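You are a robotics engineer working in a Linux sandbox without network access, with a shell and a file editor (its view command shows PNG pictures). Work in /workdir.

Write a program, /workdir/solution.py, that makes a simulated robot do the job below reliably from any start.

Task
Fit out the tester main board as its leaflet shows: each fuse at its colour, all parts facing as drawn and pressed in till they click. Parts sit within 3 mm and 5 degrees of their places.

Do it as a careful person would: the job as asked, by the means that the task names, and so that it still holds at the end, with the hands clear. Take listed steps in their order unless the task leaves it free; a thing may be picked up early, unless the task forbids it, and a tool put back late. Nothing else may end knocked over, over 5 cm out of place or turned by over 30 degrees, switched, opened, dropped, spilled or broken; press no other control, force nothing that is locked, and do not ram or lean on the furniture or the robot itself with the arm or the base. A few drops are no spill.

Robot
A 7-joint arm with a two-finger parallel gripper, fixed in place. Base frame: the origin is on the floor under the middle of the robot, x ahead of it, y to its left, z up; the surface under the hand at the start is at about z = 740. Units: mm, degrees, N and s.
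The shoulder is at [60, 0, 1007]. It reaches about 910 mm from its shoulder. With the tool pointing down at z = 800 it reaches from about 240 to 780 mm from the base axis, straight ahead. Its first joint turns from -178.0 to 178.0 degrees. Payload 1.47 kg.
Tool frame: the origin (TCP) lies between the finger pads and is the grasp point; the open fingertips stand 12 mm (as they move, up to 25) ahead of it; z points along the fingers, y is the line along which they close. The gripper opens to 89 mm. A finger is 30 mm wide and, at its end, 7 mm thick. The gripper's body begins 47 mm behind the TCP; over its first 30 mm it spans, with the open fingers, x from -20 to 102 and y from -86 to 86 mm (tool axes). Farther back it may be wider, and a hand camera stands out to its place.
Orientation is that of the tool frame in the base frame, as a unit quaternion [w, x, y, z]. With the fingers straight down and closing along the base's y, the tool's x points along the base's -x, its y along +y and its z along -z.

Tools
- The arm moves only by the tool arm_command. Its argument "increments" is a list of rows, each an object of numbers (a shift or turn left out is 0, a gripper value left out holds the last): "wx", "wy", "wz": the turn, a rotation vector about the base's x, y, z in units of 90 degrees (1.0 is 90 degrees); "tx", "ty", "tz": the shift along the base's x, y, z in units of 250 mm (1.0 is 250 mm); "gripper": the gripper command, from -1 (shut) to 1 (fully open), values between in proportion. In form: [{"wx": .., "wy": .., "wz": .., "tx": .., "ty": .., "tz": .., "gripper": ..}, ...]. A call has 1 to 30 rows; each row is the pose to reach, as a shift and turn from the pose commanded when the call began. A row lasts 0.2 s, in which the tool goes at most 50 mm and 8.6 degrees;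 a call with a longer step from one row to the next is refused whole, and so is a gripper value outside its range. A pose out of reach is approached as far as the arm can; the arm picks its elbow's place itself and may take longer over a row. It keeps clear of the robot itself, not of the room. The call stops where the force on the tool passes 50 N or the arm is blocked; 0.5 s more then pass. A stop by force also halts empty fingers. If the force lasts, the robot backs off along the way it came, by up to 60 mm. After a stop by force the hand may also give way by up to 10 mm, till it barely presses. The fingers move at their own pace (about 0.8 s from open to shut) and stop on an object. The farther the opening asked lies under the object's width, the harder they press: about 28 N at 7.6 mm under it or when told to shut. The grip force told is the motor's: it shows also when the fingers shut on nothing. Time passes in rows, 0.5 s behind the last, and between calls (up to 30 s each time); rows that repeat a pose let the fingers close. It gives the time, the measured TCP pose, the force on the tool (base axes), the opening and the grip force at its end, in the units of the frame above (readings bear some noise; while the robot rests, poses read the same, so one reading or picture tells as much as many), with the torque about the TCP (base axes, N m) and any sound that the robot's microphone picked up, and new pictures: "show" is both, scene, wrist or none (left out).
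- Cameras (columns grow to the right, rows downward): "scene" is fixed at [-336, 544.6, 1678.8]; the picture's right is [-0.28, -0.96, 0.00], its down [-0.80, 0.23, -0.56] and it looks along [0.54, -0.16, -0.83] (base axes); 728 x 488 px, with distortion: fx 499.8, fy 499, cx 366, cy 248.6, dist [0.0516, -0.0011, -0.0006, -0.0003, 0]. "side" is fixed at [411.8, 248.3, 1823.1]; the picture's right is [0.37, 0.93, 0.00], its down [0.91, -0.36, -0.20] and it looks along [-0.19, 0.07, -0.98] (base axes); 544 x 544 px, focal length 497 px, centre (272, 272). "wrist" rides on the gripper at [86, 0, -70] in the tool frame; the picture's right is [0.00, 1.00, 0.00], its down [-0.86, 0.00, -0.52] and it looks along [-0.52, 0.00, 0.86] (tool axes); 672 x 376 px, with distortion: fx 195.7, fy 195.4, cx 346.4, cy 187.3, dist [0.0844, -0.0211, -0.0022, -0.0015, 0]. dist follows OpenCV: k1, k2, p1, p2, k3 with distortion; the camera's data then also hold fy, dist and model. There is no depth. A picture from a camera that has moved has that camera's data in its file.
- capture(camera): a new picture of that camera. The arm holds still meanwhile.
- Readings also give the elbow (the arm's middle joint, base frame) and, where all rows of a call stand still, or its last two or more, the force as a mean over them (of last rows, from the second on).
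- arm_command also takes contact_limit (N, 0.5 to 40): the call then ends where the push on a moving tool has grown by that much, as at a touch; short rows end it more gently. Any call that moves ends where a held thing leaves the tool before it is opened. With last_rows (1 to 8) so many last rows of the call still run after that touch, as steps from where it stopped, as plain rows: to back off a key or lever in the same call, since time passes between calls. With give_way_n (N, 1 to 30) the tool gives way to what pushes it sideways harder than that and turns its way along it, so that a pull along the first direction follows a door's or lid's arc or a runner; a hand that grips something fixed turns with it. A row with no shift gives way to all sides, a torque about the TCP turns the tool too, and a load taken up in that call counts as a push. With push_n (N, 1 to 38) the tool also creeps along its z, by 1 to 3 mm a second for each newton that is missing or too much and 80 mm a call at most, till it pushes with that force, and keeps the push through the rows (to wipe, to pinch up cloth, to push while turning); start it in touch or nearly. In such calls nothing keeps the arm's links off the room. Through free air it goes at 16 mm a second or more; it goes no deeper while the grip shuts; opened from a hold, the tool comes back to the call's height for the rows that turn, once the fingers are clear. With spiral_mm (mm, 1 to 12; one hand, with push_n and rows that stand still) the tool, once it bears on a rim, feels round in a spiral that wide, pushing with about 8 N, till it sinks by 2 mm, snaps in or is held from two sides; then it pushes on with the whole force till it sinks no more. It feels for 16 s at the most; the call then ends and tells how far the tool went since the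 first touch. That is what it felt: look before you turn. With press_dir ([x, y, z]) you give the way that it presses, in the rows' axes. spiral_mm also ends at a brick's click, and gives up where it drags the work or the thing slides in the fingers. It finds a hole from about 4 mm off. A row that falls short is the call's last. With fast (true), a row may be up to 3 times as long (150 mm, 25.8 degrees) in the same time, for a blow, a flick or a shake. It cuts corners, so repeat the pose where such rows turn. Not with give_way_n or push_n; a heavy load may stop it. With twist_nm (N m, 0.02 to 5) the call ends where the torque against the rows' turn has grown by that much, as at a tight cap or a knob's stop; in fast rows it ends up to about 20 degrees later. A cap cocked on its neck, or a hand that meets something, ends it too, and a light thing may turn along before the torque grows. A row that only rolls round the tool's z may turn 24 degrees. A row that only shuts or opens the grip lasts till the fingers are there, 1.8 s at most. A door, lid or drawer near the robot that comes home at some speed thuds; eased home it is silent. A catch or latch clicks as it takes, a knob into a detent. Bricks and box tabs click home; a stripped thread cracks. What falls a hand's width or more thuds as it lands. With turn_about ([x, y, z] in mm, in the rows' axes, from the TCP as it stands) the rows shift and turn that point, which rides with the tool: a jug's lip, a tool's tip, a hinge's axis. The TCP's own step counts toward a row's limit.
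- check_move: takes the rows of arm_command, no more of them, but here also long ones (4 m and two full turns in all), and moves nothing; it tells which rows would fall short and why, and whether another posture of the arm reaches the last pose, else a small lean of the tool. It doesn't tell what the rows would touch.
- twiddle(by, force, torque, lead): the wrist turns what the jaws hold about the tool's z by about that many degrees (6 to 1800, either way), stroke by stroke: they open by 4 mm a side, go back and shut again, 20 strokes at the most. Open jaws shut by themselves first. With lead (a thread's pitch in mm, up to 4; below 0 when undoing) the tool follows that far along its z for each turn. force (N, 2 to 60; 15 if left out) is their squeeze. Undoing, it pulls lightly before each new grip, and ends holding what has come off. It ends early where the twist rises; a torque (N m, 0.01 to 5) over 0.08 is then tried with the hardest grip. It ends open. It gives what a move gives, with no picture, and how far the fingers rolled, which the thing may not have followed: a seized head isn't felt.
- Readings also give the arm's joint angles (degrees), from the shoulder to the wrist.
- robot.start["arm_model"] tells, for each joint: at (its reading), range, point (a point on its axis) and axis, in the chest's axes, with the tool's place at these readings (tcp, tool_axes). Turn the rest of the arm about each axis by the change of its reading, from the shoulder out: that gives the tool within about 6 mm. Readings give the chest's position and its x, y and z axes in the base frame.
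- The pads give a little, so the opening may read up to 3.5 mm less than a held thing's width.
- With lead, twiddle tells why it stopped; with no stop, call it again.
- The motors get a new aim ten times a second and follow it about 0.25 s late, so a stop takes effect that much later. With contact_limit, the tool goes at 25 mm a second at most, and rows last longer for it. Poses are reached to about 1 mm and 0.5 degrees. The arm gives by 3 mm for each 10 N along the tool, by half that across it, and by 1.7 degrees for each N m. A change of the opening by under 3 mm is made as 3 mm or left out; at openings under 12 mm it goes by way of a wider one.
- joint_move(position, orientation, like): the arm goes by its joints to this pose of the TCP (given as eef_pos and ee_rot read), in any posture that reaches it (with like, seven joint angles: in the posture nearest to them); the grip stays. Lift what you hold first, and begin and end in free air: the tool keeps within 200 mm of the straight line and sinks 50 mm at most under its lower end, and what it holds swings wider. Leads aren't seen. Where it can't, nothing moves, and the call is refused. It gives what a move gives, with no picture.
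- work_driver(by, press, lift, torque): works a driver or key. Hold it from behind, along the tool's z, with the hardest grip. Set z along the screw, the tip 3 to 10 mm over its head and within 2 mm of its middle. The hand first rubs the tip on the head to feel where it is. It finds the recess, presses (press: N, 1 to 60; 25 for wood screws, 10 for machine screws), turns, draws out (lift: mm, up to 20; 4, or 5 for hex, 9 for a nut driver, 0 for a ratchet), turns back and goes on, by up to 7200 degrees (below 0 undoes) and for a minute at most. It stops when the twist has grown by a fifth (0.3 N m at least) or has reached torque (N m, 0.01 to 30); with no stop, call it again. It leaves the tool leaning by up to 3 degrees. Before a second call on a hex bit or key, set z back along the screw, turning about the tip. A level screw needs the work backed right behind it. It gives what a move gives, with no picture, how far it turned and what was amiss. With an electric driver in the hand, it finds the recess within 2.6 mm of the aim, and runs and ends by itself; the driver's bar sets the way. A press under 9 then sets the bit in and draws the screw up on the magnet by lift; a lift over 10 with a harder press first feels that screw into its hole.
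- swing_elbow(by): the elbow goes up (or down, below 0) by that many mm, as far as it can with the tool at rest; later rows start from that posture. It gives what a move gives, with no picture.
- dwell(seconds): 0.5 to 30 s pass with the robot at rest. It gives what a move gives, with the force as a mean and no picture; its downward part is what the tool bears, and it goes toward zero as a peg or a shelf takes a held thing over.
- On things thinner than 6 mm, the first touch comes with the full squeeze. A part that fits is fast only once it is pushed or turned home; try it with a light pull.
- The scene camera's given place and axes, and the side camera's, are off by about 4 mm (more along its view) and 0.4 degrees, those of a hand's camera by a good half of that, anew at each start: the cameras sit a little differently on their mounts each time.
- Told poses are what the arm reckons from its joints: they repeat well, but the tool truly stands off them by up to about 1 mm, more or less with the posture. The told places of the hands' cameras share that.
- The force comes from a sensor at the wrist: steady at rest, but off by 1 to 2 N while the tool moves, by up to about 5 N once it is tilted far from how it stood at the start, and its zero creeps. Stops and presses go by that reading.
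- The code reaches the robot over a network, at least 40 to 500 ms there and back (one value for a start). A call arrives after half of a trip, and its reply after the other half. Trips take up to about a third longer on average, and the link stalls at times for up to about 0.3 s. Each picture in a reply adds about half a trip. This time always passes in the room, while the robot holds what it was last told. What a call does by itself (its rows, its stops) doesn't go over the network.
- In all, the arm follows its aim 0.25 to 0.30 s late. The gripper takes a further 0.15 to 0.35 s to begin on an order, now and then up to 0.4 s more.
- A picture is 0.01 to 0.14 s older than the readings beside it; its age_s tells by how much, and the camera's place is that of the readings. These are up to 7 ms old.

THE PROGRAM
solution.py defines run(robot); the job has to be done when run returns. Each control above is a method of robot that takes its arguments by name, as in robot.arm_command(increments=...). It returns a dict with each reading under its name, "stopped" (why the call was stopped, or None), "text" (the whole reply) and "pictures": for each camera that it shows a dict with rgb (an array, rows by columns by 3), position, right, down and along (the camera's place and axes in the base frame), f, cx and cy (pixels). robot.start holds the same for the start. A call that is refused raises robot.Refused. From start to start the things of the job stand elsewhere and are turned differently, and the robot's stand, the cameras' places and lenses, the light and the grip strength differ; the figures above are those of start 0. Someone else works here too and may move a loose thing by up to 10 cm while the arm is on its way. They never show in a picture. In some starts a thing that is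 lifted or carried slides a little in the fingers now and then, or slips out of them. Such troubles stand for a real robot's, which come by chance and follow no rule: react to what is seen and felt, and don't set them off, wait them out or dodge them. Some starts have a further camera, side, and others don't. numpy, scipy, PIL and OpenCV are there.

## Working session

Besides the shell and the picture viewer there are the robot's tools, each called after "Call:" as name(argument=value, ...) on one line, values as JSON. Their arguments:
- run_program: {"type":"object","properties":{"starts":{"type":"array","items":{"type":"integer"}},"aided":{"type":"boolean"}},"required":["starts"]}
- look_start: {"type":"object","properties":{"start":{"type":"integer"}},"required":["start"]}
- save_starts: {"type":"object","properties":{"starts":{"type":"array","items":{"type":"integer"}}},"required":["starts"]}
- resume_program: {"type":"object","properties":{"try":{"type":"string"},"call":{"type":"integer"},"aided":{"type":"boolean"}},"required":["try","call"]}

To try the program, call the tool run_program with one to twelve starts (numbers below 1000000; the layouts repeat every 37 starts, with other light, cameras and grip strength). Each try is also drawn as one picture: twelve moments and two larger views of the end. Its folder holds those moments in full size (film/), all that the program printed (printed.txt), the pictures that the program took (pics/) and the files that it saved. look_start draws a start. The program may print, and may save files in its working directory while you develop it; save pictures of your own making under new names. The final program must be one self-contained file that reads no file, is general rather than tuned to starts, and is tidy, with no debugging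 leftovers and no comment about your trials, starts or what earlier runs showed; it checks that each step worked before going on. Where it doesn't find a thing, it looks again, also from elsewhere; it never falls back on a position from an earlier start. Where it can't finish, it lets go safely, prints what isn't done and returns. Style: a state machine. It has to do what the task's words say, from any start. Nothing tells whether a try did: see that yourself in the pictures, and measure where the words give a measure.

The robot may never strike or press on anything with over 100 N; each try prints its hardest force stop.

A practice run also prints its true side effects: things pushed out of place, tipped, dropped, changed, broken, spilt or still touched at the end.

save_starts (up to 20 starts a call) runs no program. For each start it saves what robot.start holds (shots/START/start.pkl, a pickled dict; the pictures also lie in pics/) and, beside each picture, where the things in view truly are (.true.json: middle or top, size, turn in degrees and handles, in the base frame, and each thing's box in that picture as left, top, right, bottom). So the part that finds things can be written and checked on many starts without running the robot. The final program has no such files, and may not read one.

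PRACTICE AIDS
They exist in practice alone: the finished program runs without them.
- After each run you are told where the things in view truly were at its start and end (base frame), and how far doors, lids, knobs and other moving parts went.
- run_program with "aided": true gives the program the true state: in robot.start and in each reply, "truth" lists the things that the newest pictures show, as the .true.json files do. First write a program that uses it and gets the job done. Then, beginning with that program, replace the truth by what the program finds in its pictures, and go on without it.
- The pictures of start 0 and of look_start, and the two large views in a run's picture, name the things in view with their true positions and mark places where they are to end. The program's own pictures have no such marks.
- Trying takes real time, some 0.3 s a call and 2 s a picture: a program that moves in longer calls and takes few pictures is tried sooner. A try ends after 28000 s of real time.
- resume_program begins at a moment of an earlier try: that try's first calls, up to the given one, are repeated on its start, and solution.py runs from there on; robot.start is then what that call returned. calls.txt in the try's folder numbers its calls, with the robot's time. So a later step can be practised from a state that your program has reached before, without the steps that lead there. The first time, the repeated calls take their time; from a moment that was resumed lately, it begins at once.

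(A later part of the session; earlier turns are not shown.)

```bash
cd /workdir; cat src/50_plan.py
```

```text
# ---------------------------------------------------------------- planning

GRASP = np.dtype([("pose", float, (4, 4)), ("attitude", int), ("span", int), ("width", float),
                  ("hold", float), ("opening", int), ("score", float)])


@lru_cache(None)
def grasps_of(shape):
    """Ways to hold a shape by two opposite sides.

    Each has the tool's pose in the shape's frame, a number for its attitude, the shape's greatest
    span between the fingers, the width gripped, and the side of a square as large as the contact.
    """
    found = []
    for axis in range(3):
        cells = grid(*[[0] if a == axis else np.arange(shape.bounds[0, a] + 0.4, shape.bounds[1, a], 1.5) for a in range(3)])
        inside = np.delete((cells[:, None] > shape.low - 0.4) & (cells[:, None] < shape.high + 0.4), axis, 2).all(2)
        cells, inside = cells[inside.any(1)], inside[inside.any(1)]
        top, bottom = np.where(inside, shape.high[:, axis], -99).max(1), np.where(inside, shape.low[:, axis], 99).min(1)
        for angle in np.arange(0, 360, 7.5):
            across = np.eye(3)[axis]
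            along = about(across, angle) @ np.roll(across, 1)
            side = np.cross(across, along)
            u, v = cells @ side, cells @ along
            offset, tip = grid(np.arange(-18, 19, 3.0), np.r_[5:16:0.75, 16:31:1.5]).T
            middle, tip = offset + u[cells[:, 2] >= 0].mean(), tip + v.min()
            margin = np.minimum(15.5 - abs(u - middle[:, None]), tip[:, None] - v)
            high, low = np.where(margin > -1.5, top, -99).max(1), np.where(margin > -1.5, bottom, 99).min(1)
            snug = np.exp(np.minimum((top - bottom) - (high - low)[:, None], 0) / 2)
            hold = 1.5 * np.sqrt((snug * np.clip(margin / 1.5 + 0.2, 0, 1) * (cells[:, 2] >= 0)).sum(1))
            places = (np.outer(middle, side) + np.outer(tip - finger_tip(np.clip(high - low, 0, 88)), along)
                      + np.outer(high + low, across) / 2)
            for sign in (1, -1):
                rows = np.zeros(len(hold), GRASP)
                rows["pose"] = pose(np.transpose([sign * side, sign * across, along]), places)
                rows["attitude"], rows["span"], rows["width"], rows["hold"] = len(found), round(shape.size[axis]), high - low, hold
                rows["score"] = 5 * np.minimum(hold / 18, 1) ** 0.5 - abs(offset) / 25 - (tip - v.min()) / 60 - (0, 0.7, 2)[axis]
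                found.append(rows[hold > 4.5])
    return np.concatenate(found)


def room(relief, tools, spans, openings):
    """A score for the room that the hand has at each pose; minus infinity where it does not fit."""
    scores = np.full(len(tools), -np.inf)
    upright = (tools[:, 2, 2] < -0.34) & (abs(tools[:, 2, 1]) < 0.75)
    for width, opening in set(zip(spans[upright], openings[upright])):
        fingers, body = finger_points(width, opening), body_points(opening)
        each = np.flatnonzero(upright & (spans == width) & (openings == opening))
        tight = relief.gap(tools[each], fingers, Relief.TIGHT)
        slanted = np.flatnonzero(abs(tools[each, 2, 1]) > 0.08)
        for back in (8, 16, 25):
            on_the_way = relief.gap(backed(tools[each[slanted]], back), fingers, Relief.TIGHT)
            tight[slanted] = np.minimum(tight[slanted], on_the_way)
        each, tight = each[tight > 0], tight[tight > 0]
        clearance = relief.gap(tools[each], body, Relief.ROOMY)
        each, tight, clearance = (values[clearance > 4] for values in (each, tight, clearance))
        scores[each] = (np.minimum(tight, 2.5) / 6 + np.minimum(clearance, 16) / 12
                        + 1.5 * (relief.gap(tools[each], fingers, Relief.SNUG) > 0)
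                        + 0.5 * (relief.gap(tools[each], fingers, Relief.ROOMY) > 0)
                        - 3.5 * (1.1 + tools[each, 2, 2]) ** 2 - 4 * tools[each, 2, 1] ** 2 - 3.7)
    return scores


def best_of_each(groups, scores, count):
    """The numbers of the best member of each group, the best first."""
    order = np.argsort(-scores)[:np.isfinite(scores).sum()]
    return order[np.sort(np.unique(groups[order], return_index=True)[1])][:count]


def resting(shape, down):
    """The pose of a shape on the table over the origin, with one of its directions pointing down."""
    T = pose(swing(np.array(down), -Z)) @ pose(p=-shape.middle)
    return lifted(T, TABLE - shape.lowest(T))


def on_bare_table(T, grasps, play):
    return grasps["score"] + room(Relief([]), T @ grasps["pose"], grasps["span"], grasps["span"] + play)


@lru_cache(None)
def sequels(shape, down, for_seat):
    """The best grasps on a resting shape; to go on to a seat they have to come from near its top."""
    grasps = grasps_of(shape)
    scores = on_bare_table(resting(shape, down), grasps, 14) - 5 * for_seat * grasps["pose"][:, 2, 2]
    return grasps[best_of_each(grasps["attitude"], scores, 4 if for_seat else 16)]


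def touches(part, tools, width):
    """Grasps of a width from poses of the tool in the bench frame."""
    grasps = np.zeros(len(tools), GRASP)
    grasps["pose"], grasps["attitude"] = inv(part.pose) @ tools, np.arange(len(tools))
    grasps["span"] = grasps["width"] = width
    return grasps


class Plan:
    """To take a part with a grasp and bring it to a goal, which is a seat or a place on the table.

    `manner` names the state that deals with the part once the hand is over it.
    """

    def __init__(self, part, grasp, goal, seat, postures, score=0, manner="pick"):
        self.part, self.grasp, self.goal, self.seat, self.score = part, grasp.copy(), goal, seat, score
        (self.pick_posture, self.place_posture), self.manner = postures, manner


class Planner:
    """Finds ways to move one part; one that is in the way has to leave its place."""
    RELEASE, ROCK = 8, 18

    def __init__(self, arm, scene, part, in_the_way=False):
        self.arm, self.scene, self.part, self.shape, self.in_the_way = arm, scene, part, part.shape, in_the_way
        self.relief = arm.relief(scene.bodies(part))
        self.picks, self.postures = np.zeros(0, GRASP), {}

    def handiness(self, tools, spans, openings):
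        """The room for the hand at some poses, less a rough cost of stretching or folding the arm."""
        reach = norm(tools[:, :3, 3] - 250 * tools[:, :3, 2] - self.arm.model.shoulder, axis=1)
        return room(self.relief, tools, spans, openings) - (np.maximum(abs(reach - 470) - 180, 0) / 70) ** 2

    def skewed(self, grasps, skew):
        """Grasps turned about the vertical, which take the part by its edges."""
        grasps["pose"] = inv(self.part.pose) @ nudged(self.part.pose, (0, 0, 0, 0, 0, skew), self.shape.middle) @ grasps["pose"]
        across = inv(grasps["pose"])[:, 1] @ np.c_[self.shape.corners.reshape(-1, 3), np.ones(8 * len(self.shape.low))].T
        grasps["span"], grasps["width"] = np.minimum(4 * np.ceil(abs(across).max(1) / 2), 74), np.nan
        return grasps

    def find_picks(self, skew=0):
        """Lists the grasps by which the part can be lifted from where it lies."""
        grasps = grasps_of(self.shape).copy()
        if self.scene.wedged(self.part):
            return self
        return self.rate(self.skewed(grasps[grasps["hold"] > 7], skew) if skew else grasps)

    def rate(self, grasps, plays=((14, 0), (8, 0.6), (4, 1.6))):
        """Lists those of some grasps that the arm can take, with an opening, a score and a posture for each."""
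        tools, fits = self.part.pose @ grasps["pose"], np.full(len(grasps), -np.inf)
        for play, cost in plays:
            tight = np.flatnonzero(fits < -1.2 - cost)
            score = self.handiness(tools[tight], grasps["span"][tight], grasps["span"][tight] + play) - cost
            better = tight[score > fits[tight]]
            fits[better], grasps["opening"][better] = score[score > fits[tight]], grasps["span"][better] + play
        grasps["score"] += fits
        for failed in self.part.failed_grasps:
            grasps["score"] -= 2 * np.exp(-(angle_between(tools, failed) / 25) ** 2)
        leaders = best_of_each(grasps["attitude"], grasps["score"], 90)
        cost = np.full(grasps["attitude"].max() + 1, np.inf)
        if len(leaders):
            q, strain = self.arm.postures(tools[leaders], self.relief)
            cost[grasps["attitude"][leaders]] = strain.min(1)
            self.postures = dict(zip(grasps["attitude"][leaders], q[np.arange(len(q)), strain.argmin(1)]))
        grasps["score"] -= cost[grasps["attitude"]]
        self.picks = grasps[np.isfinite(grasps["score"])]
        return self

    def holding(self, plan):
        """Leaves only the grasp that the hand has on the part."""
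        self.picks, self.postures = np.array([plan.grasp]), {plan.grasp["attitude"]: plan.pick_posture}
        return self

    def best(self, grasps, goals, scores, groups, seat=None, manner="pick"):
        """The best plan among pairs of a grasp and a goal, once the room and the reach there count."""
        tools = goals @ grasps["pose"]
        scores = scores + self.handiness(tools, grasps["span"], grasps["span"] + self.RELEASE)
        leaders = best_of_each(groups, scores, 36)
        if len(leaders):
            q, strain = self.arm.postures(tools[leaders], self.relief)
            first = np.array([self.postures[attitude] for attitude in grasps["attitude"][leaders]])
            total = scores[leaders, None] - strain - (abs(q - first[:, None]).max(2) / 250) ** 2
            i, j = np.unravel_index(total.argmax(), total.shape)
            if np.isfinite(total[i, j]):
                grasp, goal = grasps[leaders[i]], goals[leaders[i]]
                return Plan(self.part, grasp, goal, seat, (first[i], q[i, j]), total[i, j], manner)

    def insertion(self, seat):
        """A plan that takes the part straight to a seat."""
        firm = self.picks[(self.picks["hold"] > 5.5) & (self.picks["score"] > self.picks["score"].max() - 6)]
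        turns = [np.eye(4), HALF_TURN][:1 + self.part.kind.reversible]
        grasps, flip = np.tile(firm, len(turns)), np.repeat(np.arange(len(turns)), len(firm))
        scores = grasps["score"] + np.minimum(grasps["hold"] - 10, 0) / 4
        return self.best(grasps, (seat @ turns)[flip], scores, 2 * grasps["attitude"] + flip, seat)

    def spots(self):
        """Places on the bare table, well apart, and a score for each."""
        free = cv2.distanceTransform((self.relief.height[0] < TABLE + 1).astype(np.uint8), cv2.DIST_L2, 5)
        places = grid(np.arange(-375, 361, 5), np.arange(-145, 181, 5))
        clear, way = free[tuple((places - Relief.CORNER).astype(int).T)], norm(places - self.part.middle[:2], axis=1)
        reach = norm(places - self.arm.model.shoulder[:2], axis=1)
        brink = np.minimum(places[:, 1] - BENCH.bounds[0, 1], BENCH.bounds[1, 0] - places[:, 0])
        scores = (np.minimum(clear - 40, 0) / 12 + np.minimum(brink - 60, 0) / 25 - way / 700
                  - (np.maximum(abs(reach - 470) - 120, 0) / 120) ** 2 - 3 * (self.in_the_way & (way < 70)))
        scores[(clear < self.shape.size.max() / 2 + 6) | (places[:, 1] > 50) & (abs(places[:, 0]) < 280)] = -np.inf
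        chosen = []
        while len(chosen) < 7 and np.isfinite(scores.max()):
            chosen.append((places[scores.argmax()], scores.max()))
            scores[norm(places - chosen[-1][0], axis=1) < 70] = -np.inf
        return chosen

    def prospects(self, goals, down, for_seat=True):
        """How handy the part is to take up at each of some poses with a direction pointing down."""
        again = sequels(self.shape, down, for_seat)
        tools, spans = (goals[:, None] @ again["pose"]).reshape(-1, 4, 4), np.tile(again["span"], len(goals))
        return self.handiness(tools, spans, spans + (14 if for_seat else 8)).reshape(len(goals), -1).max(1)

    def parking(self, downs, cost=0):
        """A plan that sets the part down, handy to take up again, with one of some directions pointing down."""
        options, spots = [], self.spots()
        for down in map(tuple, downs):
            rest = resting(self.shape, down)
            picks = best_of_each(self.picks["attitude"], on_bare_table(rest, self.picks, self.RELEASE), 8)
            goals = [(pose(about(Z, yaw), (*place, 0)) @ rest, worth) for place, worth in spots for yaw in range(0, 360, 30)]
            if len(picks) and goals:
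                later = self.prospects(np.array([goal for goal, _ in goals]), down)
                later = np.maximum(later - max(later.max(), -3), -5)
                options += [(i, goal, worth + bonus) for i in picks for (goal, worth), bonus in zip(goals, later)]
        if options:
            each, goals, worth = map(np.array, zip(*options))
            lottery = 0.6 * np.random.default_rng(self.part.moves).random(len(each))
            return self.best(self.picks[each], goals, self.picks["score"][each] + worth + lottery - cost, np.arange(len(each)))

    def steady_rests(self):
        """The ways to rest that are square to the part's sides and not too tall to stand."""
        rests = self.shape.rests
        return rests[(abs(rests).max(1) > 0.97) & (abs(rests) @ self.shape.size < 45)]

    def shifting(self, cost=0):
        """A plan that sets the part down elsewhere, as nearly the same way up as it can rest."""
        rests = self.steady_rests()
        likeness = -rests @ self.part.pose[2, :3]
        return self.parking(rests[likeness > likeness.max() - 0.3], cost)

    def turns_left(self, down):
        """How often a part that rests with a direction pointing down has to be set down anew."""
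        return 1.0 * (abs(down[..., 1]) < 0.7) if self.part.kind.reversible else np.round(down[..., 2] + 1)

    def idling(self):
        """The cost of a move that turns the part no nearer to its seat."""
        return 0 if self.in_the_way else 3 + 1.5 * self.part.moves

    def plan(self, seats):
        """The best plan with the listed grasps, counting each further handling against it; None if there is none."""
        if not len(self.picks):
            return self.rocking() if self.scene.wedged(self.part) else None
        plans, now = [], self.turns_left(-self.part.pose[2, :3])
        for plan in filter(None, map(self.insertion, seats)):
            plans.append(plan)
            if plan.score > 1.5:
                return plan
        rests = self.steady_rests()
        turns = self.turns_left(rests) + 0.25 * (abs(rests[:, 0]) > 0.5)
        for left in np.unique(turns):
            cost = 1.5 + 2.5 * (left - np.clip(now - 1, 0, left)) + (left >= now) * self.idling()
            if all(plan.score < self.picks["score"].max() - cost for plan in plans):
                plans += filter(None, [self.parking(rests[turns == left], cost)])
        return best_plan(plans)

    def fetching(self):
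        """The best plan that takes the part askew, to set it down where it is handier."""
        return best_plan(self.find_picks(skew).shifting(6 + self.idling()) for skew in (-40, -20, 20, 40))

    def rocking(self):
        """A plan to hold a wedged fuse by its ends, with the fingertips on the foam and room to rock."""
        T = self.part.pose
        yaws = np.degrees(np.arctan2(T[1, 0], T[0, 0])) + np.array([-90, 90])
        tools = pose(about(Z, yaws) @ DOWNWARD, np.r_[self.part.middle[:2], FOAM_TOP + 2.5 + finger_tip(29)])
        grasps, spans = touches(self.part, tools, 29), np.full(2, 29)
        grasps["score"] = np.minimum(*[room(self.relief, rocked(tools, side * self.ROCK), spans, spans + 4)
                                       for side in (-1, 1)]) / 4
        picks = self.rate(grasps).picks
        return self.best(picks, np.tile(T, (len(picks), 1, 1)), picks["score"], picks["attitude"], manner="loosen")

    def dragging(self):
        """A plan that slides the part over the table, under the shut fingers, to where it is handier."""
        shape, T, middle = self.shape, self.part.pose, self.part.middle
        top = Relief([(shape, T)]).height[(Relief.SNUG, *(middle[:2] - Relief.CORNER).astype(int))]
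        if shape.lowest(T) > TABLE + 2.5:
            return None
        yaws, leans = grid(range(0, 360, 30), (0, -15, 15)).T
        tips = pose(about(Z, yaws) @ about(X, leans) @ DOWNWARD, np.r_[middle[:2], top])
        tools = lifted(tips, 7 * abs(tips[:, 2, 1])) @ pose(p=-finger_tip(0) * Z)
        picks = self.rate(touches(self.part, tools, 0), [(0, 0)]).picks
        changes = grid(*[np.arange(-75, 76, 15)] * 2, [0], [0], [0], (0, -45, 45, -90, 90))
        shares = np.linspace(0, 1, 11)
        paths = nudged(T, changes[:, None] * shares[:, None], shape.middle)
        rubbing = (self.relief.gaps(paths, shape.wire(5)[0], Relief.TIGHT) < -2.5).sum(2)
        ends = apply(paths[:, -1], shape.middle[None])[:, 0]
        free = (rubbing <= rubbing[:, :1] * (shares < 0.45)).all(1) & (ends[:, 0] < 365) & (ends[:, 1] > -150)
        if not len(picks) or not free.any():
            return None
        goals = paths[free, -1]
        worth = self.prospects(goals, tuple(-T[2, :3]), False) - abs(changes[free]).sum(1) / 120 - 4 - self.idling()
        each, best = grid(range(len(picks)), np.argsort(-worth)[:10]).T.astype(int)
        halfway = room(self.relief, paths[free, 5][best] @ picks["pose"][each], picks["span"][each], picks["span"][each])
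        scores = picks["score"][each] + worth[best] + halfway / 4
        return self.best(picks[each], goals[best], scores, np.arange(len(each)), manner="drag")

    def slide_out(self):
        """The least level shift that takes the held part from under anything that overhangs it."""
        shifts = grid(*[np.arange(-12, 13, 2)] * 2, [1.5])
        moves = pose(p=shifts)
        free = self.relief.gap(moves @ self.part.pose, self.shape.wire(5)[0], Relief.TIGHT) > -3
        free &= self.relief.gap(moves @ self.arm.tool, finger_points(*[round(self.arm.width)] * 2), Relief.TIGHT) > -1
        if free.any() and self.shape.lowest(self.part.pose) < TABLE + 3:
            return shifts[free][norm(shifts[free], axis=1).argmin(), :2]
        return np.zeros(2)

    def sidesteps(self):
        """Small level shifts of the held part, those into the most open space first."""
        shifts = 5 * np.array([X, -X, Y, -Y])
        gaps = self.relief.gaps(pose(p=2 * shifts + 4 * Z) @ self.part.pose, self.shape.wire(5)[0], Relief.SNUG)
        return shifts[np.argsort((gaps < 0).sum(1)), :2]


def best_plan(plans):
    return max(filter(None, plans), key=lambda plan: plan.score, default=None)
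```

```bash
cd /workdir/dev; cat lg.py | head -60; cat hook.py | head -150; python3 lg.py 028_start51 | cut -c1-170 | tail -90
```

```text
import sys,glob,re
"""condensed log: drops the lines of steps that went as planned"""
for d in [a for a in sys.argv[1:] if a[0]!='-']:
  for f in sorted(glob.glob(f'/workdir/runs/{d}*/log.txt')):
    print('=====',f.split('/')[-2]); groups=[[]]
    for l in open(f):
        if 'PLAN' in l or l.startswith(('END','SURVEY')): groups.append([])
        groups[-1].append(l.rstrip())
    ok=0
    for g in groups:
        keep=[]
        for l in g[1:] if g and 'PLAN' in g[0] else g:
            s=l.split()
            if s[0]=='confirm' and s[2]=='True' and max(map(abs,eval(s[3])))<2.5: continue
            if s[0]=='inhand' and max(map(abs,eval(s[2])))<1.5 and float(s[4])+2.5*float(s[6])>1.2: continue
            if s[0]=='push' and s[1]=='True': continue
            if s[0]=='seat' and s[1]=='True' or s[0]=='refused' or s[0]=='SPIRAL' and '-s' not in sys.argv or s[:3]==['push','False','8'] and '-s' not in sys.argv: continue
            if s[0]=='swing' and s[1]=='True' and 'heard' not in l: continue
            keep.append(l.replace('np.float64','').replace('stopped in row','stop').replace(': the force on the tool chang',''))
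        if keep:
            if ok: print(f'({ok} fine)'); ok=0
            print('\n'.join(x[:175] for x in ([g[0]] if 'PLAN' in g[0] else [])+keep))
        else: ok+=bool(g)


# ================= DEV HOOK
import pickle as _pk, time as _tm, traceback as _tb
_L=open('log.txt','a',buffering=1); _E=[]; _n=[0]
def _log(*a): print(*[str([float(f'{v:.1f}') if abs(v)<30 else int(round(v)) for v in x.ravel()]).replace(' ','').replace('.0,',',').replace('.0]',']') if isinstance(x,np.ndarray) else (f'{x:.2f}' if isinstance(x,(float,np.floating)) else x) for x in a],file=_L)
def _dev(A,B): return np.r_[(A-B)[:3,3],rotvec(A[:3,:3]@B[:3,:3].T)]
def _desc(p):
    g=p.grasp; a=p.part.pose@g['pose']; b=p.goal@g['pose']; lean=lambda T:f"{np.degrees(np.arccos(min(1,-T[2,2])))*np.sign(T[2,0]+1e-6):.0f}"
    return f"{p.part.kind.name} {p.part.middle.round().astype(int).tolist()} up{p.part.pose[2,:3].round(1).tolist()} ".replace(', ',',')+f"{'SKEW ' if np.isnan(g['width']) else ''}{'xyz'[abs(g['pose'][:3,1]).argmax()]} h{g['hold']:.0f} +{g['opening']-g['span']} {lean(a)}>{lean(b)} s{p.score:.1f} "+(p.manner.upper()+' ')*(p.manner!='pick')+(f'IN {p.seat[0,3]:.0f}' if p.seat is not None else f"park{p.goal[:2,3].round().astype(int).tolist()} up{p.goal[2,:3].round().astype(int).tolist()}".replace(' ',''))
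def _snap(tag,**k):
    j=_J[0]; _E.append(dict(tag=tag,n=_n[0],parts=[(KINDS.index(p.kind),p.pose.copy(),p.seat is not None) for p in j.scene.parts],foams=[T for _,T in j.scene.foams],bench=j.arm.bench,mount=j.arm.mount,gain=j.arm.gain,tool=j.arm.tool,joints=j.arm.joints,width=j.arm.width,
        part=j.scene.parts.index(j.plan.part) if j.plan and j.plan.part in j.scene.parts else None,grasp=j.plan and j.plan.grasp.copy(),goal=j.plan and j.plan.goal,**k)); _pk.dump(_E[-1],_P); _P.flush()
_P=open('events.pkl','ab'); _J=[]
def _wrap(o,name,after=None,before=None):
    f=getattr(o,name) if not isinstance(o,dict) else o[name]
    def g(*a,**k):
        pre=before(*a,**k) if before else None
        t=_tm.process_time(); r=f(*a,**k)
        if after: after(r,pre,_tm.process_time()-t,*a,**k)
        return r
    g.__name__=name
    o.__setitem__(name,g) if isinstance(o,dict) else setattr(o,name,g)
def _looked(v,pre,t,arm,**k): _n[0]+=1; v.n=_n[0]; _snap('look',camera=v.camera,hidden=k.get('fingers_hidden',True))
_wrap(Arm,'look',_looked); _wrap(Job,'__init__',before=lambda j,r:_J.append(j))
_wrap(Job,'next_plan',lambda p,pre,t,j,due:(_log(f"[{j.arm.reply['time']:.0f}s] PLAN",p and _desc(p),f'cpu{t:.0f}',*( ['q',p.part.fit.quality,'l',int(p.part.fit.lead)] if p and not p.part.moves else [])),_snap('plan')))
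def _parts(ps):
    for p in ps: _log('   ',p.kind.name,p.middle,p.pose[2,:3],'q',p.fit.quality,'l',int(p.fit.lead))
_wrap(Scene,'start_over',lambda r,pre,t,s,v:(_log('SURVEY',len(v),'parts',len(s.parts),f'cpu{t:.0f}','missing',[k.name for k in KINDS if s.missing(k)],'mount',_dev(_J[0].arm.mount,np.eye(4))),_snap('survey')))
def _rev(r,pre,t,s,v,pt):
    _log('  EXAMINE',pt,[x.n for x in v],f'cpu{t:.0f}','dropped',[(p.kind.name,p.middle.round().tolist(),round(p.fit.quality,1)) for p in pre if p not in s.parts])
    for p in s.parts:
        if p not in pre or pre[p] is not p.pose: _log('   ','new' if p not in pre else _dev(p.pose,pre[p]),p.kind.name,p.middle,p.pose[2,:3],'q',p.fit.quality,'l',int(p.fit.lead))
    _snap('revise',point=pt)
_wrap(Scene,'revise',_rev,lambda s,v,pt:{p:p.pose for p in s.parts})
_F=[]; _wrap(Fit,'__init__',lambda r,pre,t,f,*a,**k:(_F.append(f),_F.__delitem__(slice(0,-8))))
_wrap(Scene,'confirm',lambda r,pre,t,s,p,v:_log('  confirm',v.n,r,_dev(p.pose,pre)[[0,1,5]],'q',np.array([f.quality for f in _F[-2:]]),'a',int(_F[-1].area)),lambda s,p,v:p.pose)
def _inh(f,pre,t,kind,v,bodies,exp,moves):
    T=_J[0].arm.tool; _log('  inhand',v.n,_dev(inv(T)@f.pose@pose(p=kind.shape.middle),inv(T)@exp@pose(p=kind.shape.middle)),'c',f.colours,'e',f.edges,'a',int(f.area),'w',_J[0].arm.width,np.array([(x.score-_F[-1].score*0)/kind.shape.typical_area for x in _F])); _snap('inhand',expected=exp,fit=f.pose)
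_wrap(globals(),'fit_in_hand',_inh,lambda *a:_F.clear())
def _ease(r,pre,t,a,goal,force,*k):
    if r>1.5 and not (force==3 and 2.5<r<5.5): _log('  ease left',r,(a.tool-goal)[:3,3],'F',np.array(a.reply['contact_force']),(a.reply['stopped'] or '')[:45])
_wrap(Arm,'ease_to',_ease)
def _push(r,pre,t,a,*x):
    j=_J[0]; ins=j.holding; home=j.offset@j.plan.goal@j.plan.grasp['pose'] if ins else pose(a.tool[:3,:3],j.plan.seat[:3,3]+(j.plan.part.shape.bounds[1,2]+finger_tip(0))*Z)
    if x and x[1]==8 and a.tool[2,3]<x[0] and a.clicks==pre[2]: return
    _log(('  push' if ins else '  PRESS') if x else '  SPIRAL',a.clicks>pre[2],x[1] if x else '','from',(pre[0]-home)[:3,3],'to',_dev(a.tool,home),f"{a.reply['time']-pre[1]:.0f}s",'Fmax',max(_N,key=lambda f:f[2])-x[2] if x and _N else '',(a.reply['stopped'] or '')[17:50])
_N=[]; _wrap(Arm,'nudge',lambda r,pre,t,a,s:_N.append(a.force))
for _m in ('push_down','feel_in'): _wrap(Arm,_m,_push,lambda a,*x:(a.tool,a.reply['time'],a.clicks,_N.clear()))
_wrap(Planner,'slide_out',lambda r,*x:r[:2].any() and _log('  slide',r))
def _cmd(r,pre,t,a,*x,**k):
    s=a.reply['stopped']; h=[l for l in a.reply['text'].split('\n') if l.startswith('heard')]
    if 'push_n' not in k and (h and h!=['heard: snap'] or s and 'as much as was asked' not in s): _log('  !!',s and s[:100],h,a.tool[:3,3],'w',a.width,'F',np.array(a.reply['contact_force']),a.joints.round())
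_wrap(Arm,'command',_cmd)
def _sw(r,pre,t,a,g,q):
    if not r or abs(a.joints-q).max()>15 or 'heard' in a.reply['text']: _log('  swing',r,q.round(),a.joints.round(),[l for l in a.reply['text'].split('\n') if l.startswith('heard')])
_wrap(Arm,'swing_to',_sw)
_wrap(Trouble,'__init__',before=lambda e,m:_log('  TROUBLE',m,_J[0].arm.tool[:3,3],'w',_J[0].arm.width,(_J[0].arm.reply.get('stopped') or '')[:90],_J[0].arm.joints.round()))
def _car(j):
    p=j.plan
    if getattr(j,'_seen',None) is not p and _E[-1]['tag']!='plan' and not any(e['tag']=='plan' for e in _E[-2:]): _log('  replan','BACK' if p is j.way_back else _desc(p))
    if not np.isnan(p.grasp['width']) and abs(j.arm.width-p.grasp['width'])>1.2: _log('  width',j.arm.width,p.grasp['width'])
_wrap(Job,'carry',before=_car)
_wrap(Planner,'sidesteps',lambda r,*x:_Q.__setitem__(0,r))
_wrap(Job,'lift',lambda r,pre,t,j:j.arm.reply['time']-pre>6 and _log('  LIFT',j.arm.reply['time']-pre,_Q[0]),lambda j:j.arm.reply['time'])
_Q=[0]
_wrap(Job,'lift',lambda r,pre,t,j:(abs(j.arm.width-pre)>1.5) and _log('  WIDTH',j.arm.width,pre),lambda j:float(j.plan.grasp['width']))
_wrap(Scene,'in_seat',lambda r,pre,t,s,p,v:_log('  seat',r,p.kind.name,_dev(_F[-3].pose,p.pose),'q',_F[-3].quality,'rev',_F[-2].score/_F[-3].score,'up',_F[-1].score/_F[-3].score,(_F[-1].pose-p.pose)[2,3]))
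def _jm(robot):
    f=robot.joint_move
    def g(**k):
        try: return f(**k)
        except robot.Refused as e: _log('  refused',str(e)[:260]); raise
    robot.joint_move=g
_run=run
def run(robot):
    try: _jm(robot)
    except Exception: pass
    try: _run(robot)
    except Exception: _log(_tb.format_exc()); raise
    finally: _log('END',_J[0].arm.reply['time'],'pictures',_n[0],'cpu',_tm.process_time(),'troubles',_J[0].troubles)
def _restore(robot,run,n,shot=None):
    """a Job in the state of look n of an earlier run"""
    import glob,os
    d=glob.glob(f'/workdir/runs/{run}')[0]; f=open(d+'/events.pkl','rb')
    while True:
        e=_pk.load(f)
        if e['tag']=='look' and e['n']==n: break
    s0=_pk.load(open(d+'/start.pkl' if os.path.exists(d+'/start.pkl') else f"/workdir/shots/{run.split('start')[1]}/start.pkl",'rb'))
    for k in ('arm_model','chest axes','chest position'): robot.start[k]=s0[k]
    j=Job(robot); a=j.arm; a.use_bench(e['bench']); a.mount,a.gain=e['mount'],e['gain']; j.surveys=1
    j.scene.foams=[(S,T) for (S,_),T in zip(FOAMS,e['foams'])]
    for k,T,seated in e['parts']:
        p=Part(KINDS[k],type('F',(),dict(pose=T,quality=4,lead=999,score=9))(),[]); p.examined=True; j.scene.parts.append(p)
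        if seated: p.seat=min(p.kind.seats,key=lambda S:norm((S-T)[:3,3]))
    a.look(); j.e=e; j.part=None if e['part'] is None else j.scene.parts[e['part']]
    return j
_wrap(Job,'__init__',lambda r,pre,t,j,robot:_pk.dump({k:v for k,v in robot.start.items() if k!='pictures'},open('start.pkl','wb')))
def _sh(t,a,ref=np.eye(4)):
    r=a.reply; print(t,_dev(a.tool,ref).round(1),(a.bench[:3,:3].T@r['contact_force']).round(1),a.width,round(r['time']),(r['stopped'] or '')[:50],*[l for l in r['text'].split('\n') if l.startswith('heard')])
[1954s] PLAN yellow fuse [4,-6,4] up[0.0,0.1,1.0] x h7 +14 -4>0 s0.9 IN 4 cpu0
  confirm 228 False [0,0,0] q [-0,-0] a 24
  EXAMINE [4.1,-6.1,4.3] [229, 230, 231] cpu2 dropped [('yellow fuse', [5.0, -5.0, 4.0], (2.0))]
    new yellow fuse [4.3,-4.7,17.1] [-0,-0,-1] q 2.20 l 1357
[1988s] PLAN yellow fuse [4,-5,17] up[-0.0,-0.0,-1.0] x h6 +14 0>-0 s-2.8 park[200,-115]up[0,0,-1] cpu0
  confirm 232 False [0,0,0] q [1.6,1.6] a 119
  EXAMINE [4.3,-4.7,17.1] [233, 234, 235] cpu1 dropped [('yellow fuse', [4.0, -5.0, 17.0], (2.4))]
    new yellow fuse [4.3,-4.6,17.1] [-0,-0,-1] q 2.40 l 1452
[2007s] PLAN yellow fuse [4,-5,17] up[-0.0,-0.0,-1.0] x h6 +14 0>-0 s-2.8 park[200,-115]up[0,0,-1] cpu0
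  confirm 236 False [0,0,0] q [1.1,0.5] a 115
  EXAMINE [4.3,-4.6,17.1] [237, 238, 239] cpu2 dropped [('yellow fuse', [4.0, -5.0, 17.0], (2.4))]
    new yellow fuse [4.5,-3.9,4] [0,0.1,1] q 2.05 l 479
[2025s] PLAN yellow fuse [4,-4,4] up[0.0,0.1,1.0] x h7 +14 -2>-8 s0.8 IN 4 cpu1
  confirm 240 False [0,0,0] q [-0.9,-0.9] a 28
  EXAMINE [4.5,-3.9,4] [241, 242, 243] cpu2 dropped [('yellow fuse', [4.0, -4.0, 4.0], (2.1))]
(1 fine)
SURVEY 19 parts 17 cpu13 missing [] mount [0.2,-0.5,-2.6,0,0.1,0.1]
[2117s] PLAN yellow fuse [4,-6,4] up[-0.0,0.1,1.0] x h7 +14 -5>0 s0.8 IN 4 cpu0
  confirm 263 False [0,0,0] q [-0.5,-0.5] a 0
  EXAMINE [4.2,-5.7,3.8] [264, 265, 266] cpu2 dropped [('yellow fuse', [5.0, -5.0, 4.0], (2.1))]
    new yellow fuse [4.5,-4.7,17.1] [0,-0,-1] q 2.14 l 1317
[2149s] PLAN yellow fuse [4,-5,17] up[0.0,-0.0,-1.0] x h6 +14 0>0 s-2.6 park[200,-115]up[0,0,-1] cpu0
  confirm 267 False [0,0,0] q [0.9,0.9] a 122
  EXAMINE [4.5,-4.7,17.1] [268, 269, 270] cpu2 dropped [('yellow fuse', [4.0, -5.0, 17.0], (2.1))]
(4 fine)
[2298s] PLAN terminal block [373,-74,-7] up[-0.0,1.0,-0.0] SKEW x h13 +14 0>0 s-5.8 park[325,141]up[0,1,0] cpu6 q 4.30 l 801
  EXAMINE [325,135,-6.8] [278, 279, 280] cpu0 dropped []
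    [-0.6,1.6,0.7,1.6,-0.4,0.4] terminal block [324,137,-6.2] [0,1,-0] q 4.46 l 1029
(2 fine)
[2426s] PLAN terminal block [162,84,-7] up[-0.0,1.0,-0.0] x h0 +0 0>0 s-7.8 DRAG park[192,78]up[0,1,0] cpu3 q 4.25 l 674
  EXAMINE [191,83,-6.8] [286, 287, 288] cpu1 dropped []
    [-10.8,1.5,-0,0.3,-0.4,-0.3] terminal block [181,85,-6.8] [-0,1,-0] q 4.34 l 1051
(2 fine)
[2518s] PLAN terminal block [190,40,-7] up[0.0,1.0,0.0] x h15 +14 0>0 s-6.7 park[196,-40]up[0,1,0] cpu4
  ease left 5.59 [-0.7,1,5.5] F [0.6,-1.7,1.9] stop 5
(6 fine)
[2756s] PLAN controller [-133,-159,-5] up[0.0,0.0,1.0] y h8 +14 -8>-8 s0.9 IN 113 cpu1 q 2.75 l 1510
  WIDTH 54.90 51.40
  EXAMINE [-355,-125,-4.6] [308, 309, 310] cpu2 dropped []
    [-0.6,-2,0,-0,-0,2.1] controller [-356,-127,-4.6] [0,0,1] q 2.81 l 2112
[2795s] PLAN controller [-356,-127,-5] up[0.0,0.0,1.0] x h13 +14 0>0 s3.6 IN 113 cpu1
  seat False relay [1.4,0.5,-1.2,-0.9,-6,-1.8] q 0.49 rev 1.06 up 0.95 2.07
  seat False load module [-0.1,0.4,0.1,0.9,-0.6,-2.8] q 0.72 rev 0.55 up 0.72 4.18
  EXAMINE [-108,58,15.5] [318, 319, 320] cpu2 dropped [('relay', [-104.0, 29.0, 25.0], (1.9))]
    [0.2,0.4,0.6,3.2,-0.4,-0.9] load module [-108,58,16.1] [0,0.1,1] q 2.46 l 1417
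    new relay [-105,33,31] [-0.1,-0.6,0.8] q 3.72 l 215
    new yellow fuse [6.9,-4.8,9.6] [-1,-0,-0] q 2.29 l 1217
  EXAMINE [-108,19,23.5] [321, 322, 323] cpu1 dropped []
    [-0.1,-0.1,-0.1,0.4,0.4,-0.2] load module [-108,58,16.1] [0,0.1,1] q 2.87 l 1718
    [0.1,-0.1,0.1,0.2,-0.9,-0.2] relay [-105,32,31] [-0.1,-0.6,0.8] q 3.81 l 360
  ease left 2.49 [-0.3,1.1,2.2] F [2.5,-0.4,1.9] stop 5
  PRESS False 32 from [-0.1,0.6,10.9] to [-1.3,8.1,-0.7,0,0,0] 22s Fmax [1.4,-6.2,34]
[2934s] PLAN relay [-105,32,31] up[-0.1,-0.6,0.8] x h14 +14 -13>23 s3.5 IN -108 cpu1
  confirm 324 True [-4.7,4.3,-6.3] q [1.8,4.4] a 570
[2942s] PLAN relay [-109,37,31] up[-0.1,-0.6,0.8] x h15 +14 -13>23 s3.4 IN -108 cpu1
  WIDTH 29.10 27.40
  ease left 7.02 [-0.2,-0.2,7] F [0.8,-1.2,2.1] stop 5
  EXAMINE [-280,135,6.8] [326, 327, 328] cpu0 dropped []
    [3.7,-4,0,0,0,-1.9] relay [-276,131,6.8] [-0,0,1] q 4.54 l 336
(1 fine)
[3043s] PLAN yellow fuse [7,-5,10] up[-1.0,-0.0,-0.0] z h5 +4 -7>-8 s-7.4 park[187,-49]up[-1,0,0] cpu1
  EXAMINE [6.9,-4.8,9.6] [331, 332, 333] cpu1 dropped [('yellow fuse', [7.0, -4.0, 7.0], (1.4))]
    new yellow fuse [4.1,-4.6,16.9] [0,-0,-1] q 2.07 l 1294
[3052s] PLAN yellow fuse [4,-5,17] up[0.0,-0.0,-1.0] x h5 +14 0>0 s-2.6 park[200,-115]up[0,0,-1] cpu0
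  confirm 334 False [0,0,0] q [1.4,1.4] a 136
  EXAMINE [4.1,-4.6,16.9] [335, 336, 337] cpu1 dropped [('yellow fuse', [4.0, -5.0, 17.0], (2.1))]
    new yellow fuse [4.4,-4.4,17.4] [0,-0,-1] q 2.08 l 1299
[3069s] PLAN yellow fuse [4,-4,17] up[0.0,-0.0,-1.0] x h6 +14 0>0 s-2.6 park[200,-115]up[0,0,-1] cpu0
  confirm 338 False [0,0,0] q [1.5,1.5] a 126
  EXAMINE [4.4,-4.4,17.4] [339, 340, 341] cpu1 dropped [('yellow fuse', [4.0, -5.0, 17.0], (2.3))]
    new yellow fuse [4.3,-5,4.3] [-0,-0,1] q 2.10 l 518
[3086s] PLAN yellow fuse [4,-5,4] up[-0.0,-0.0,1.0] x h7 +14 1>0 s0.9 IN 4 cpu0
  confirm 342 False [0,0,0] q [0.7,-0.1] a 60
  EXAMINE [4.3,-5,4.3] [343, 344, 345] cpu1 dropped [('yellow fuse', [5.0, -4.0, 4.0], (1.9))]
SURVEY 19 parts 17 cpu3 missing [] mount [0.2,-0.5,-2.6,0,0.1,0.1]
[3161s] PLAN yellow fuse [4,-5,4] up[0.0,-0.1,1.0] x h7 +14 -4>0 s0.9 IN 4 cpu0
  confirm 365 False [0,0,0] q [-0,-0] a 6
  EXAMINE [4,-5.5,4.1] [366, 367, 368] cpu2 dropped [('yellow fuse', [4.0, -6.0, 4.0], (1.9))]
(1 fine)
SURVEY 19 parts 17 cpu3 missing [] mount [0.2,-0.5,-2.6,0,0.1,0.1]
[3235s] PLAN yellow fuse [4,-6,4] up[-0.0,-0.1,1.0] x h6 +14 2>8 s0.6 IN 4 cpu1
  confirm 388 False [0,0,0] q [0.7,0.7] a 99
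  EXAMINE [4.1,-5.9,3.7] [389, 390, 391] cpu2 dropped [('yellow fuse', [4.0, -6.0, 4.0], (2.0))]
(1 fine)
SURVEY 19 parts 17 cpu4 missing [] mount [0.2,-0.5,-2.6,0,0.1,0.1]
[3313s] PLAN yellow fuse [4,-5,4] up[-0.0,0.0,1.0] x h7 +14 -2>0 s1.0 IN 4 cpu0
  confirm 411 False [0,0,0] q [-0.2,0.2] a 23
  EXAMINE [4.2,-5.2,4.5] [412, 413, 414] cpu2 dropped [('yellow fuse', [5.0, -5.0, 4.0], (2.0))]
(1 fine)
END 3355.90 pictures 419 cpu 366.93 troubles 1
```

```bash
cd /workdir/dev; python3 lg.py 028_start51 -s | cut -c1-170 | head -90; cat rp.py | head -60
```

```text
===== 028_start51
SURVEY 19 parts 17 cpu44 missing [] mount [0.2,-0.5,-2.6,0,0.1,0.1]
(1 fine)
[110s] PLAN load module [218,-138,0] up[0.0,0.0,1.0] x h15 +14 8>8 s3.6 IN -108 cpu1 q 2.78 l 1175
  push False 8 from [0.5,-0.2,7.7] to [0.2,-0.2,5.5,-0.3,0.3,0.4] 7s Fmax [0.1,-1.8,7.3]
  SPIRAL False  from [0.2,-0.2,5.5] to [0.7,-2.4,3.1,3.1,0.1,-0.3] 8s Fmax   it sank and bears again, or is h
(1 fine)
[210s] PLAN load module [286,129,0] up[-0.0,0.0,1.0] x h11 +14 8>8 s3.7 IN 4 cpu1 q 2.74 l 1325
  push False 8 from [-0,0.4,8] to [-1.3,-0.1,6.6,0,-0.4,-0] 6s Fmax [-0,-3,8.4]
  SPIRAL False  from [-1.3,-0.1,6.6] to [0.2,2.8,1.2,-2.4,0.3,0.5] 17s Fmax   it sank and bears again, or is h
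[276s] PLAN load module [164,-137,0] up[0.0,-0.0,1.0] x h10 +14 -21>-23 s2.1 IN 60 cpu1 q 2.62 l 1229
  push False 8 from [0.6,0.7,8.4] to [0.5,-0.4,6,0.3,-0.1,-0.1] 6s Fmax [0.4,-2.7,8.6]
  SPIRAL True  from [0.5,-0.4,6] to [-0.2,-0.1,-0,0.4,0.2,-0.1] 8s Fmax   it sank and bears again, or is h
(1 fine)
[357s] PLAN relay [185,-70,7] up[0.0,0.0,1.0] x h18 +14 -8>-8 s4.6 IN -108 cpu2
  push False 8 from [0,-0.1,9.1] to [-0.1,-0.2,6.6,-0.1,0.2,0.1] 6s Fmax [-0.3,-1.8,8.4]
  SPIRAL False  from [-0.1,-0.2,6.6] to [0.3,0.1,4,0,0.5,0.2] 18s Fmax
(4 fine)
[553s] PLAN relay [185,-70,7] up[0.0,0.0,1.0] x h18 +14 -8>-8 s4.6 IN 4 cpu1
  push False 8 from [-0.6,-0.3,10] to [-0.1,-0.4,6.1,0.2,-0.1,-0.2] 7s Fmax [1.5,-3.3,10.7]
  SPIRAL False  from [-0.1,-0.4,6.1] to [0.6,-0.6,3.8,0.6,0.1,0.3] 18s Fmax
[614s] PLAN relay [-242,115,-3] up[0.0,1.0,-0.0] x h0 +0 0>0 s-7.8 DRAG park[-299,143]up[0,1,0] cpu2 q 4.14 l 434
  EXAMINE [-286,145,-3.2] [45, 46, 47] cpu1 dropped []
    [4.2,-3.7,-0,-0.2,-0,0.8] relay [-282,141,-3.2] [0,1,-0] q 4.20 l 696
    [-0,-0,-0,-0,0,-0.7] orange fuse [-329,149,-10.5] [0,-1,0.1] q 4.05 l 3154
(2 fine)
[710s] PLAN relay [-355,-120,7] up[0.0,0.0,1.0] x h18 +14 0>0 s4.7 IN 60 cpu1
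  push False 8 from [0.3,1.2,9.6] to [0.2,1.1,6.4,0,0.1,0.1] 6s Fmax [-1.5,-2.2,8.2]
  SPIRAL False  from [0.2,1.1,6.4] to [-3.6,2.9,4,-1.6,-3.3,-1.2] 18s Fmax
(15 fine)
[1285s] PLAN yellow fuse [-355,-115,-11] up[0.0,1.0,0.1] x h7 +14 49>-37 s-6.3 IN 4 cpu2
  TROUBLE stopped on the way [-114,6.2,65] w 29.10 the force on the tool passed its limit at 50 N (the readings are from after the stop); the [62,5,-24,148,-78,46,55]
  ease left 5.61 [-0.3,0.1,5.6] F [1.4,-1.4,0.5] stop 5
  EXAMINE [-355,-115,-10.5] [85, 86, 87] cpu3 dropped []
    [0.4,-0.2,0.7,0.8,-0.8,-0.2] yellow fuse [-355,-116,-9.9] [-0,1,0] q 4.42 l 3697
  EXAMINE [4,-20,14.7] [88, 89, 90] cpu0 dropped []
[1340s] PLAN yellow fuse [-355,-116,-10] up[-0.0,1.0,0.0] x h7 +14 50>-37 s-6.3 IN 4 cpu2
  swing True [24,-21,-37,164,-135,5,-61] [23,-21,-35,164,-135,4,-60] ['heard: pop']
  push False 8 from [-0.7,0.1,13.5] to [-0.7,1.3,12.7,-0.2,0.1,0.2] 4s Fmax [-1.2,-1.7,11]
  SPIRAL False  from [-0.7,1.3,12.7] to [1.1,-1.3,-0.8,2.3,0.4,-0.6] 6s Fmax   it sank and bears again, or is h
  push False 30 from [1.1,-1.3,-0.8] to [1.4,1.7,-2.8,2.3,0.4,-0.6] 11s Fmax [-0.5,-2.1,26.2]
  PRESS False 32 from [0.2,0.1,8.5] to [-0.4,0.2,-5.6,0,0,0] 9s Fmax [-0.3,0.1,0.1]
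  EXAMINE [4,-20,19.1] [93, 94, 95] cpu1 dropped [('yellow fuse', [8.0, -21.0, 23.0], (-1.1))]
    new yellow fuse [4.4,-5.2,4] [-0,0.1,1] q 2.55 l 1152
[1428s] PLAN yellow fuse [4,-5,4] up[-0.0,0.1,1.0] x h7 +14 -4>0 s0.9 IN 4 cpu0
  confirm 96 False [0,0,0] q [-0.1,-0.1] a 9
  EXAMINE [4.4,-5.2,4] [97, 98, 99] cpu1 dropped [('yellow fuse', [4.0, -5.0, 4.0], (2.0))]
SURVEY 19 parts 17 cpu6 missing [] mount [0.2,-0.5,-2.6,0,0.1,0.1]
[1507s] PLAN yellow fuse [4,-5,4] up[-0.0,-0.0,1.0] x h7 +14 0>0 s0.9 IN 4 cpu0
  confirm 119 False [0,0,0] q [0.3,0.3] a 84
  EXAMINE [4.1,-4.5,4.4] [120, 121, 122] cpu2 dropped [('yellow fuse', [4.0, -5.0, 4.0], (2.1))]
(1 fine)
SURVEY 19 parts 17 cpu11 missing [] mount [0.2,-0.5,-2.6,0,0.1,0.1]
[1594s] PLAN yellow fuse [4,-6,4] up[-0.0,-0.1,1.0] x h7 +14 -3>0 s0.9 IN 4 cpu0
  confirm 142 False [0,0,0] q [0.1,0.1] a 10
  EXAMINE [4.1,-5.6,4.3] [143, 144, 145] cpu2 dropped [('yellow fuse', [4.0, -5.0, 4.0], (2.2))]
    new yellow fuse [4.4,-5.1,4.1] [-0,-0,1] q 2.19 l 548
[1621s] PLAN yellow fuse [4,-5,4] up[-0.0,-0.0,1.0] x h7 +14 -6>-8 s0.9 IN 4 cpu0
  confirm 146 False [0,0,0] q [-0,0.3] a 11
  EXAMINE [4.4,-5.1,4.1] [147, 148, 149] cpu2 dropped [('yellow fuse', [4.0, -5.0, 4.0], (2.1))]
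    new yellow fuse [4.5,-4,4.1] [-0,-0.1,1] q 2.09 l 516
[1639s] PLAN yellow fuse [5,-4,4] up[-0.0,-0.1,1.0] x h7 +14 -2>-8 s0.8 IN 4 cpu1
  confirm 150 False [0,0,0] q [-0.2,-0] a 0
  EXAMINE [4.5,-4,4.1] [151, 152, 153] cpu2 dropped [('yellow fuse', [4.0, -5.0, 4.0], (2.2))]
    new yellow fuse [4.4,-5.3,4.1] [-0,-0,1] q 2.18 l 520
[1655s] PLAN yellow fuse [4,-5,4] up[-0.0,-0.0,1.0] x h7 +14 1>0 s0.9 IN 4 cpu0
  confirm 154 False [0,0,0] q [0.4,0.1] a 94
  EXAMINE [4.4,-5.3,4.1] [155, 156, 157] cpu2 dropped [('yellow fuse', [4.0, -5.0, 4.0], (2.1))]
    new yellow fuse [4.3,-4.1,4.3] [0,0.1,1] q 2.12 l 554
[1673s] PLAN yellow fuse [4,-4,4] up[0.0,0.1,1.0] x h7 +14 -2>-8 s0.9 IN 4 cpu1
  confirm 158 False [0,0,0] q [-0.4,-0.4] a 8
  EXAMINE [4.3,-4.1,4.3] [159, 160, 161] cpu1 dropped [('yellow fuse', [4.0, -5.0, 5.0], (2.3))]
    new yellow fuse [4.1,-5.3,4.5] [0,-0,1] q 2.33 l 558
[1689s] PLAN yellow fuse [4,-5,5] up[0.0,-0.0,1.0] x h7 +14 1>0 s1.0 IN 4 cpu0
  confirm 162 False [0,0,0] q [-0.1,0.1] a 68
  EXAMINE [4.1,-5.3,4.5] [163, 164, 165] cpu2 dropped [('yellow fuse', [4.0, -5.0, 4.0], (2.2))]
    new yellow fuse [4.6,-4.5,4.2] [-0,-0.1,1] q 2.09 l 601
SURVEY 19 parts 17 cpu6 missing [] mount [0.2,-0.5,-2.6,0,0.1,0.1]
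[1775s] PLAN yellow fuse [5,-5,4] up[-0.0,-0.1,1.0] x h7 +14 -4>-8 s0.8 IN 4 cpu0
  confirm 185 False [0,0,0] q [-0.1,-0.1] a 11
  EXAMINE [4.6,-4.5,4.2] [186, 187, 188] cpu1 dropped [('yellow fuse', [5.0, -4.0, 4.0], (2.1))]
    new yellow fuse [4.4,-4.5,17] [0,-0,-1] q 2.24 l 1376
[1794s] PLAN yellow fuse [4,-5,17] up[0.0,-0.0,-1.0] x h5 +14 0>0 s-2.6 park[200,-115]up[0,0,-1] cpu0
  confirm 189 False [0,0,0] q [1.4,1.4] a 130
  EXAMINE [4.4,-4.5,17] [190, 191, 192] cpu1 dropped [('yellow fuse', [4.0, -5.0, 17.0], (2.2))]
    new yellow fuse [4.7,-5.4,3.4] [0,0,1] q 2.05 l 428
[1811s] PLAN yellow fuse [5,-5,3] up[0.0,0.0,1.0] x h7 +14 -2>0 s0.7 IN 4 cpu0
  confirm 193 False [0,0,0] q [-0.9,-1.1] a 10
  EXAMINE [4.7,-5.4,3.4] [194, 195, 196] cpu1 dropped [('yellow fuse', [5.0, -6.0, 4.0], (2.1))]
    new yellow fuse [4.4,-4.9,17.1] [-0,0,-1] q 2.10 l 1260
from det import *
from PIL import Image
class Run:
    def __init__(s,d):
        s.d=sorted(glob.glob(f'/workdir/runs/{d}*'))[0]; s.E=[]; f=open(s.d+'/events.pkl','rb')
        while True:
            try: s.E.append(pickle.load(f))
            except Exception: break
        s.files=[f for f in sorted(glob.glob(s.d+'/pics/*_wrist.png'),key=lambda f:int(f.split('/')[-1].split('_')[0])) if not f.endswith('/000_wrist.png')]
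        s.looks={e['n']:e for e in s.E if e['tag']=='look'}; s.first=next((e for e in s.E if e['tag']=='survey'),None)
    def view(s,n):
        e=s.looks[n]; f=s.files[n-1]; p=json.load(open(f[:-3]+'json')); p['rgb']=np.array(Image.open(f).convert('RGB'))
        c=e if e['gain'] is not None else s.first
        v=View.of(p,inv(c['bench'])); v.camera=v.camera@c['mount']; v.hide_hand(e['width'] if e['hidden'] else None,inv(LENS@c['mount'])); balance(v,c['gain']); v.n=n; return v
    def scene(s,e):
        sc=Scene(); sc.foams=[(S,T) for (S,_),T in zip(FOAMS,e['foams'])]; sc.parts=[mkpart(KINDS[k],T) for k,T,_ in e['parts']]
        for p,(k,T,seated) in zip(sc.parts,e['parts']):
            if seated: p.seat=min(p.kind.seats,key=lambda S:norm((S-T)[:3,3]))
        return sc,(None if e['part'] is None else sc.parts[e['part']])
    def inhand(s,n):
        e=next(e for e in s.E if e['tag']=='inhand' and e['n']==n); sc,p=s.scene(e); v=s.view(n)
        return e,p,v,sc.bodies(p)+[(finger_shape(round(e['width'])),e['tool'])]
def show(p,k=2): return cv2.resize((255*(p.rgb.clip(0,255)/255)**.75).astype(np.uint8),None,fx=k,fy=k,interpolation=cv2.INTER_CUBIC)
if __name__=='__main__':
    r=Run(sys.argv[2]); ims=[]
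    for n in map(int,sys.argv[3:]):
        if sys.argv[1]=='h':
            e,p,v,b=r.inhand(n); q=v.patch(apply(e['expected'],p.shape.middle[None])[0],32,3).against(b)
            ims+=[show(q,1),overlay(q,p.shape,e['expected'],1),overlay(q,p.shape,e['fit'],1)]
        elif sys.argv[1]=='p':
            e=r.looks[n]; sc,p=r.scene(e); q=r.view(n).patch(p.middle,48,2).against(sc.bodies(p)); ims+=[show(q,1),overlay(q,p.shape,p.pose,1)]
        else: ims.append(show(r.view(n),1))
    sheet(ims,2 if sys.argv[1]=='f' else 6,'/tmp/a.png')
```

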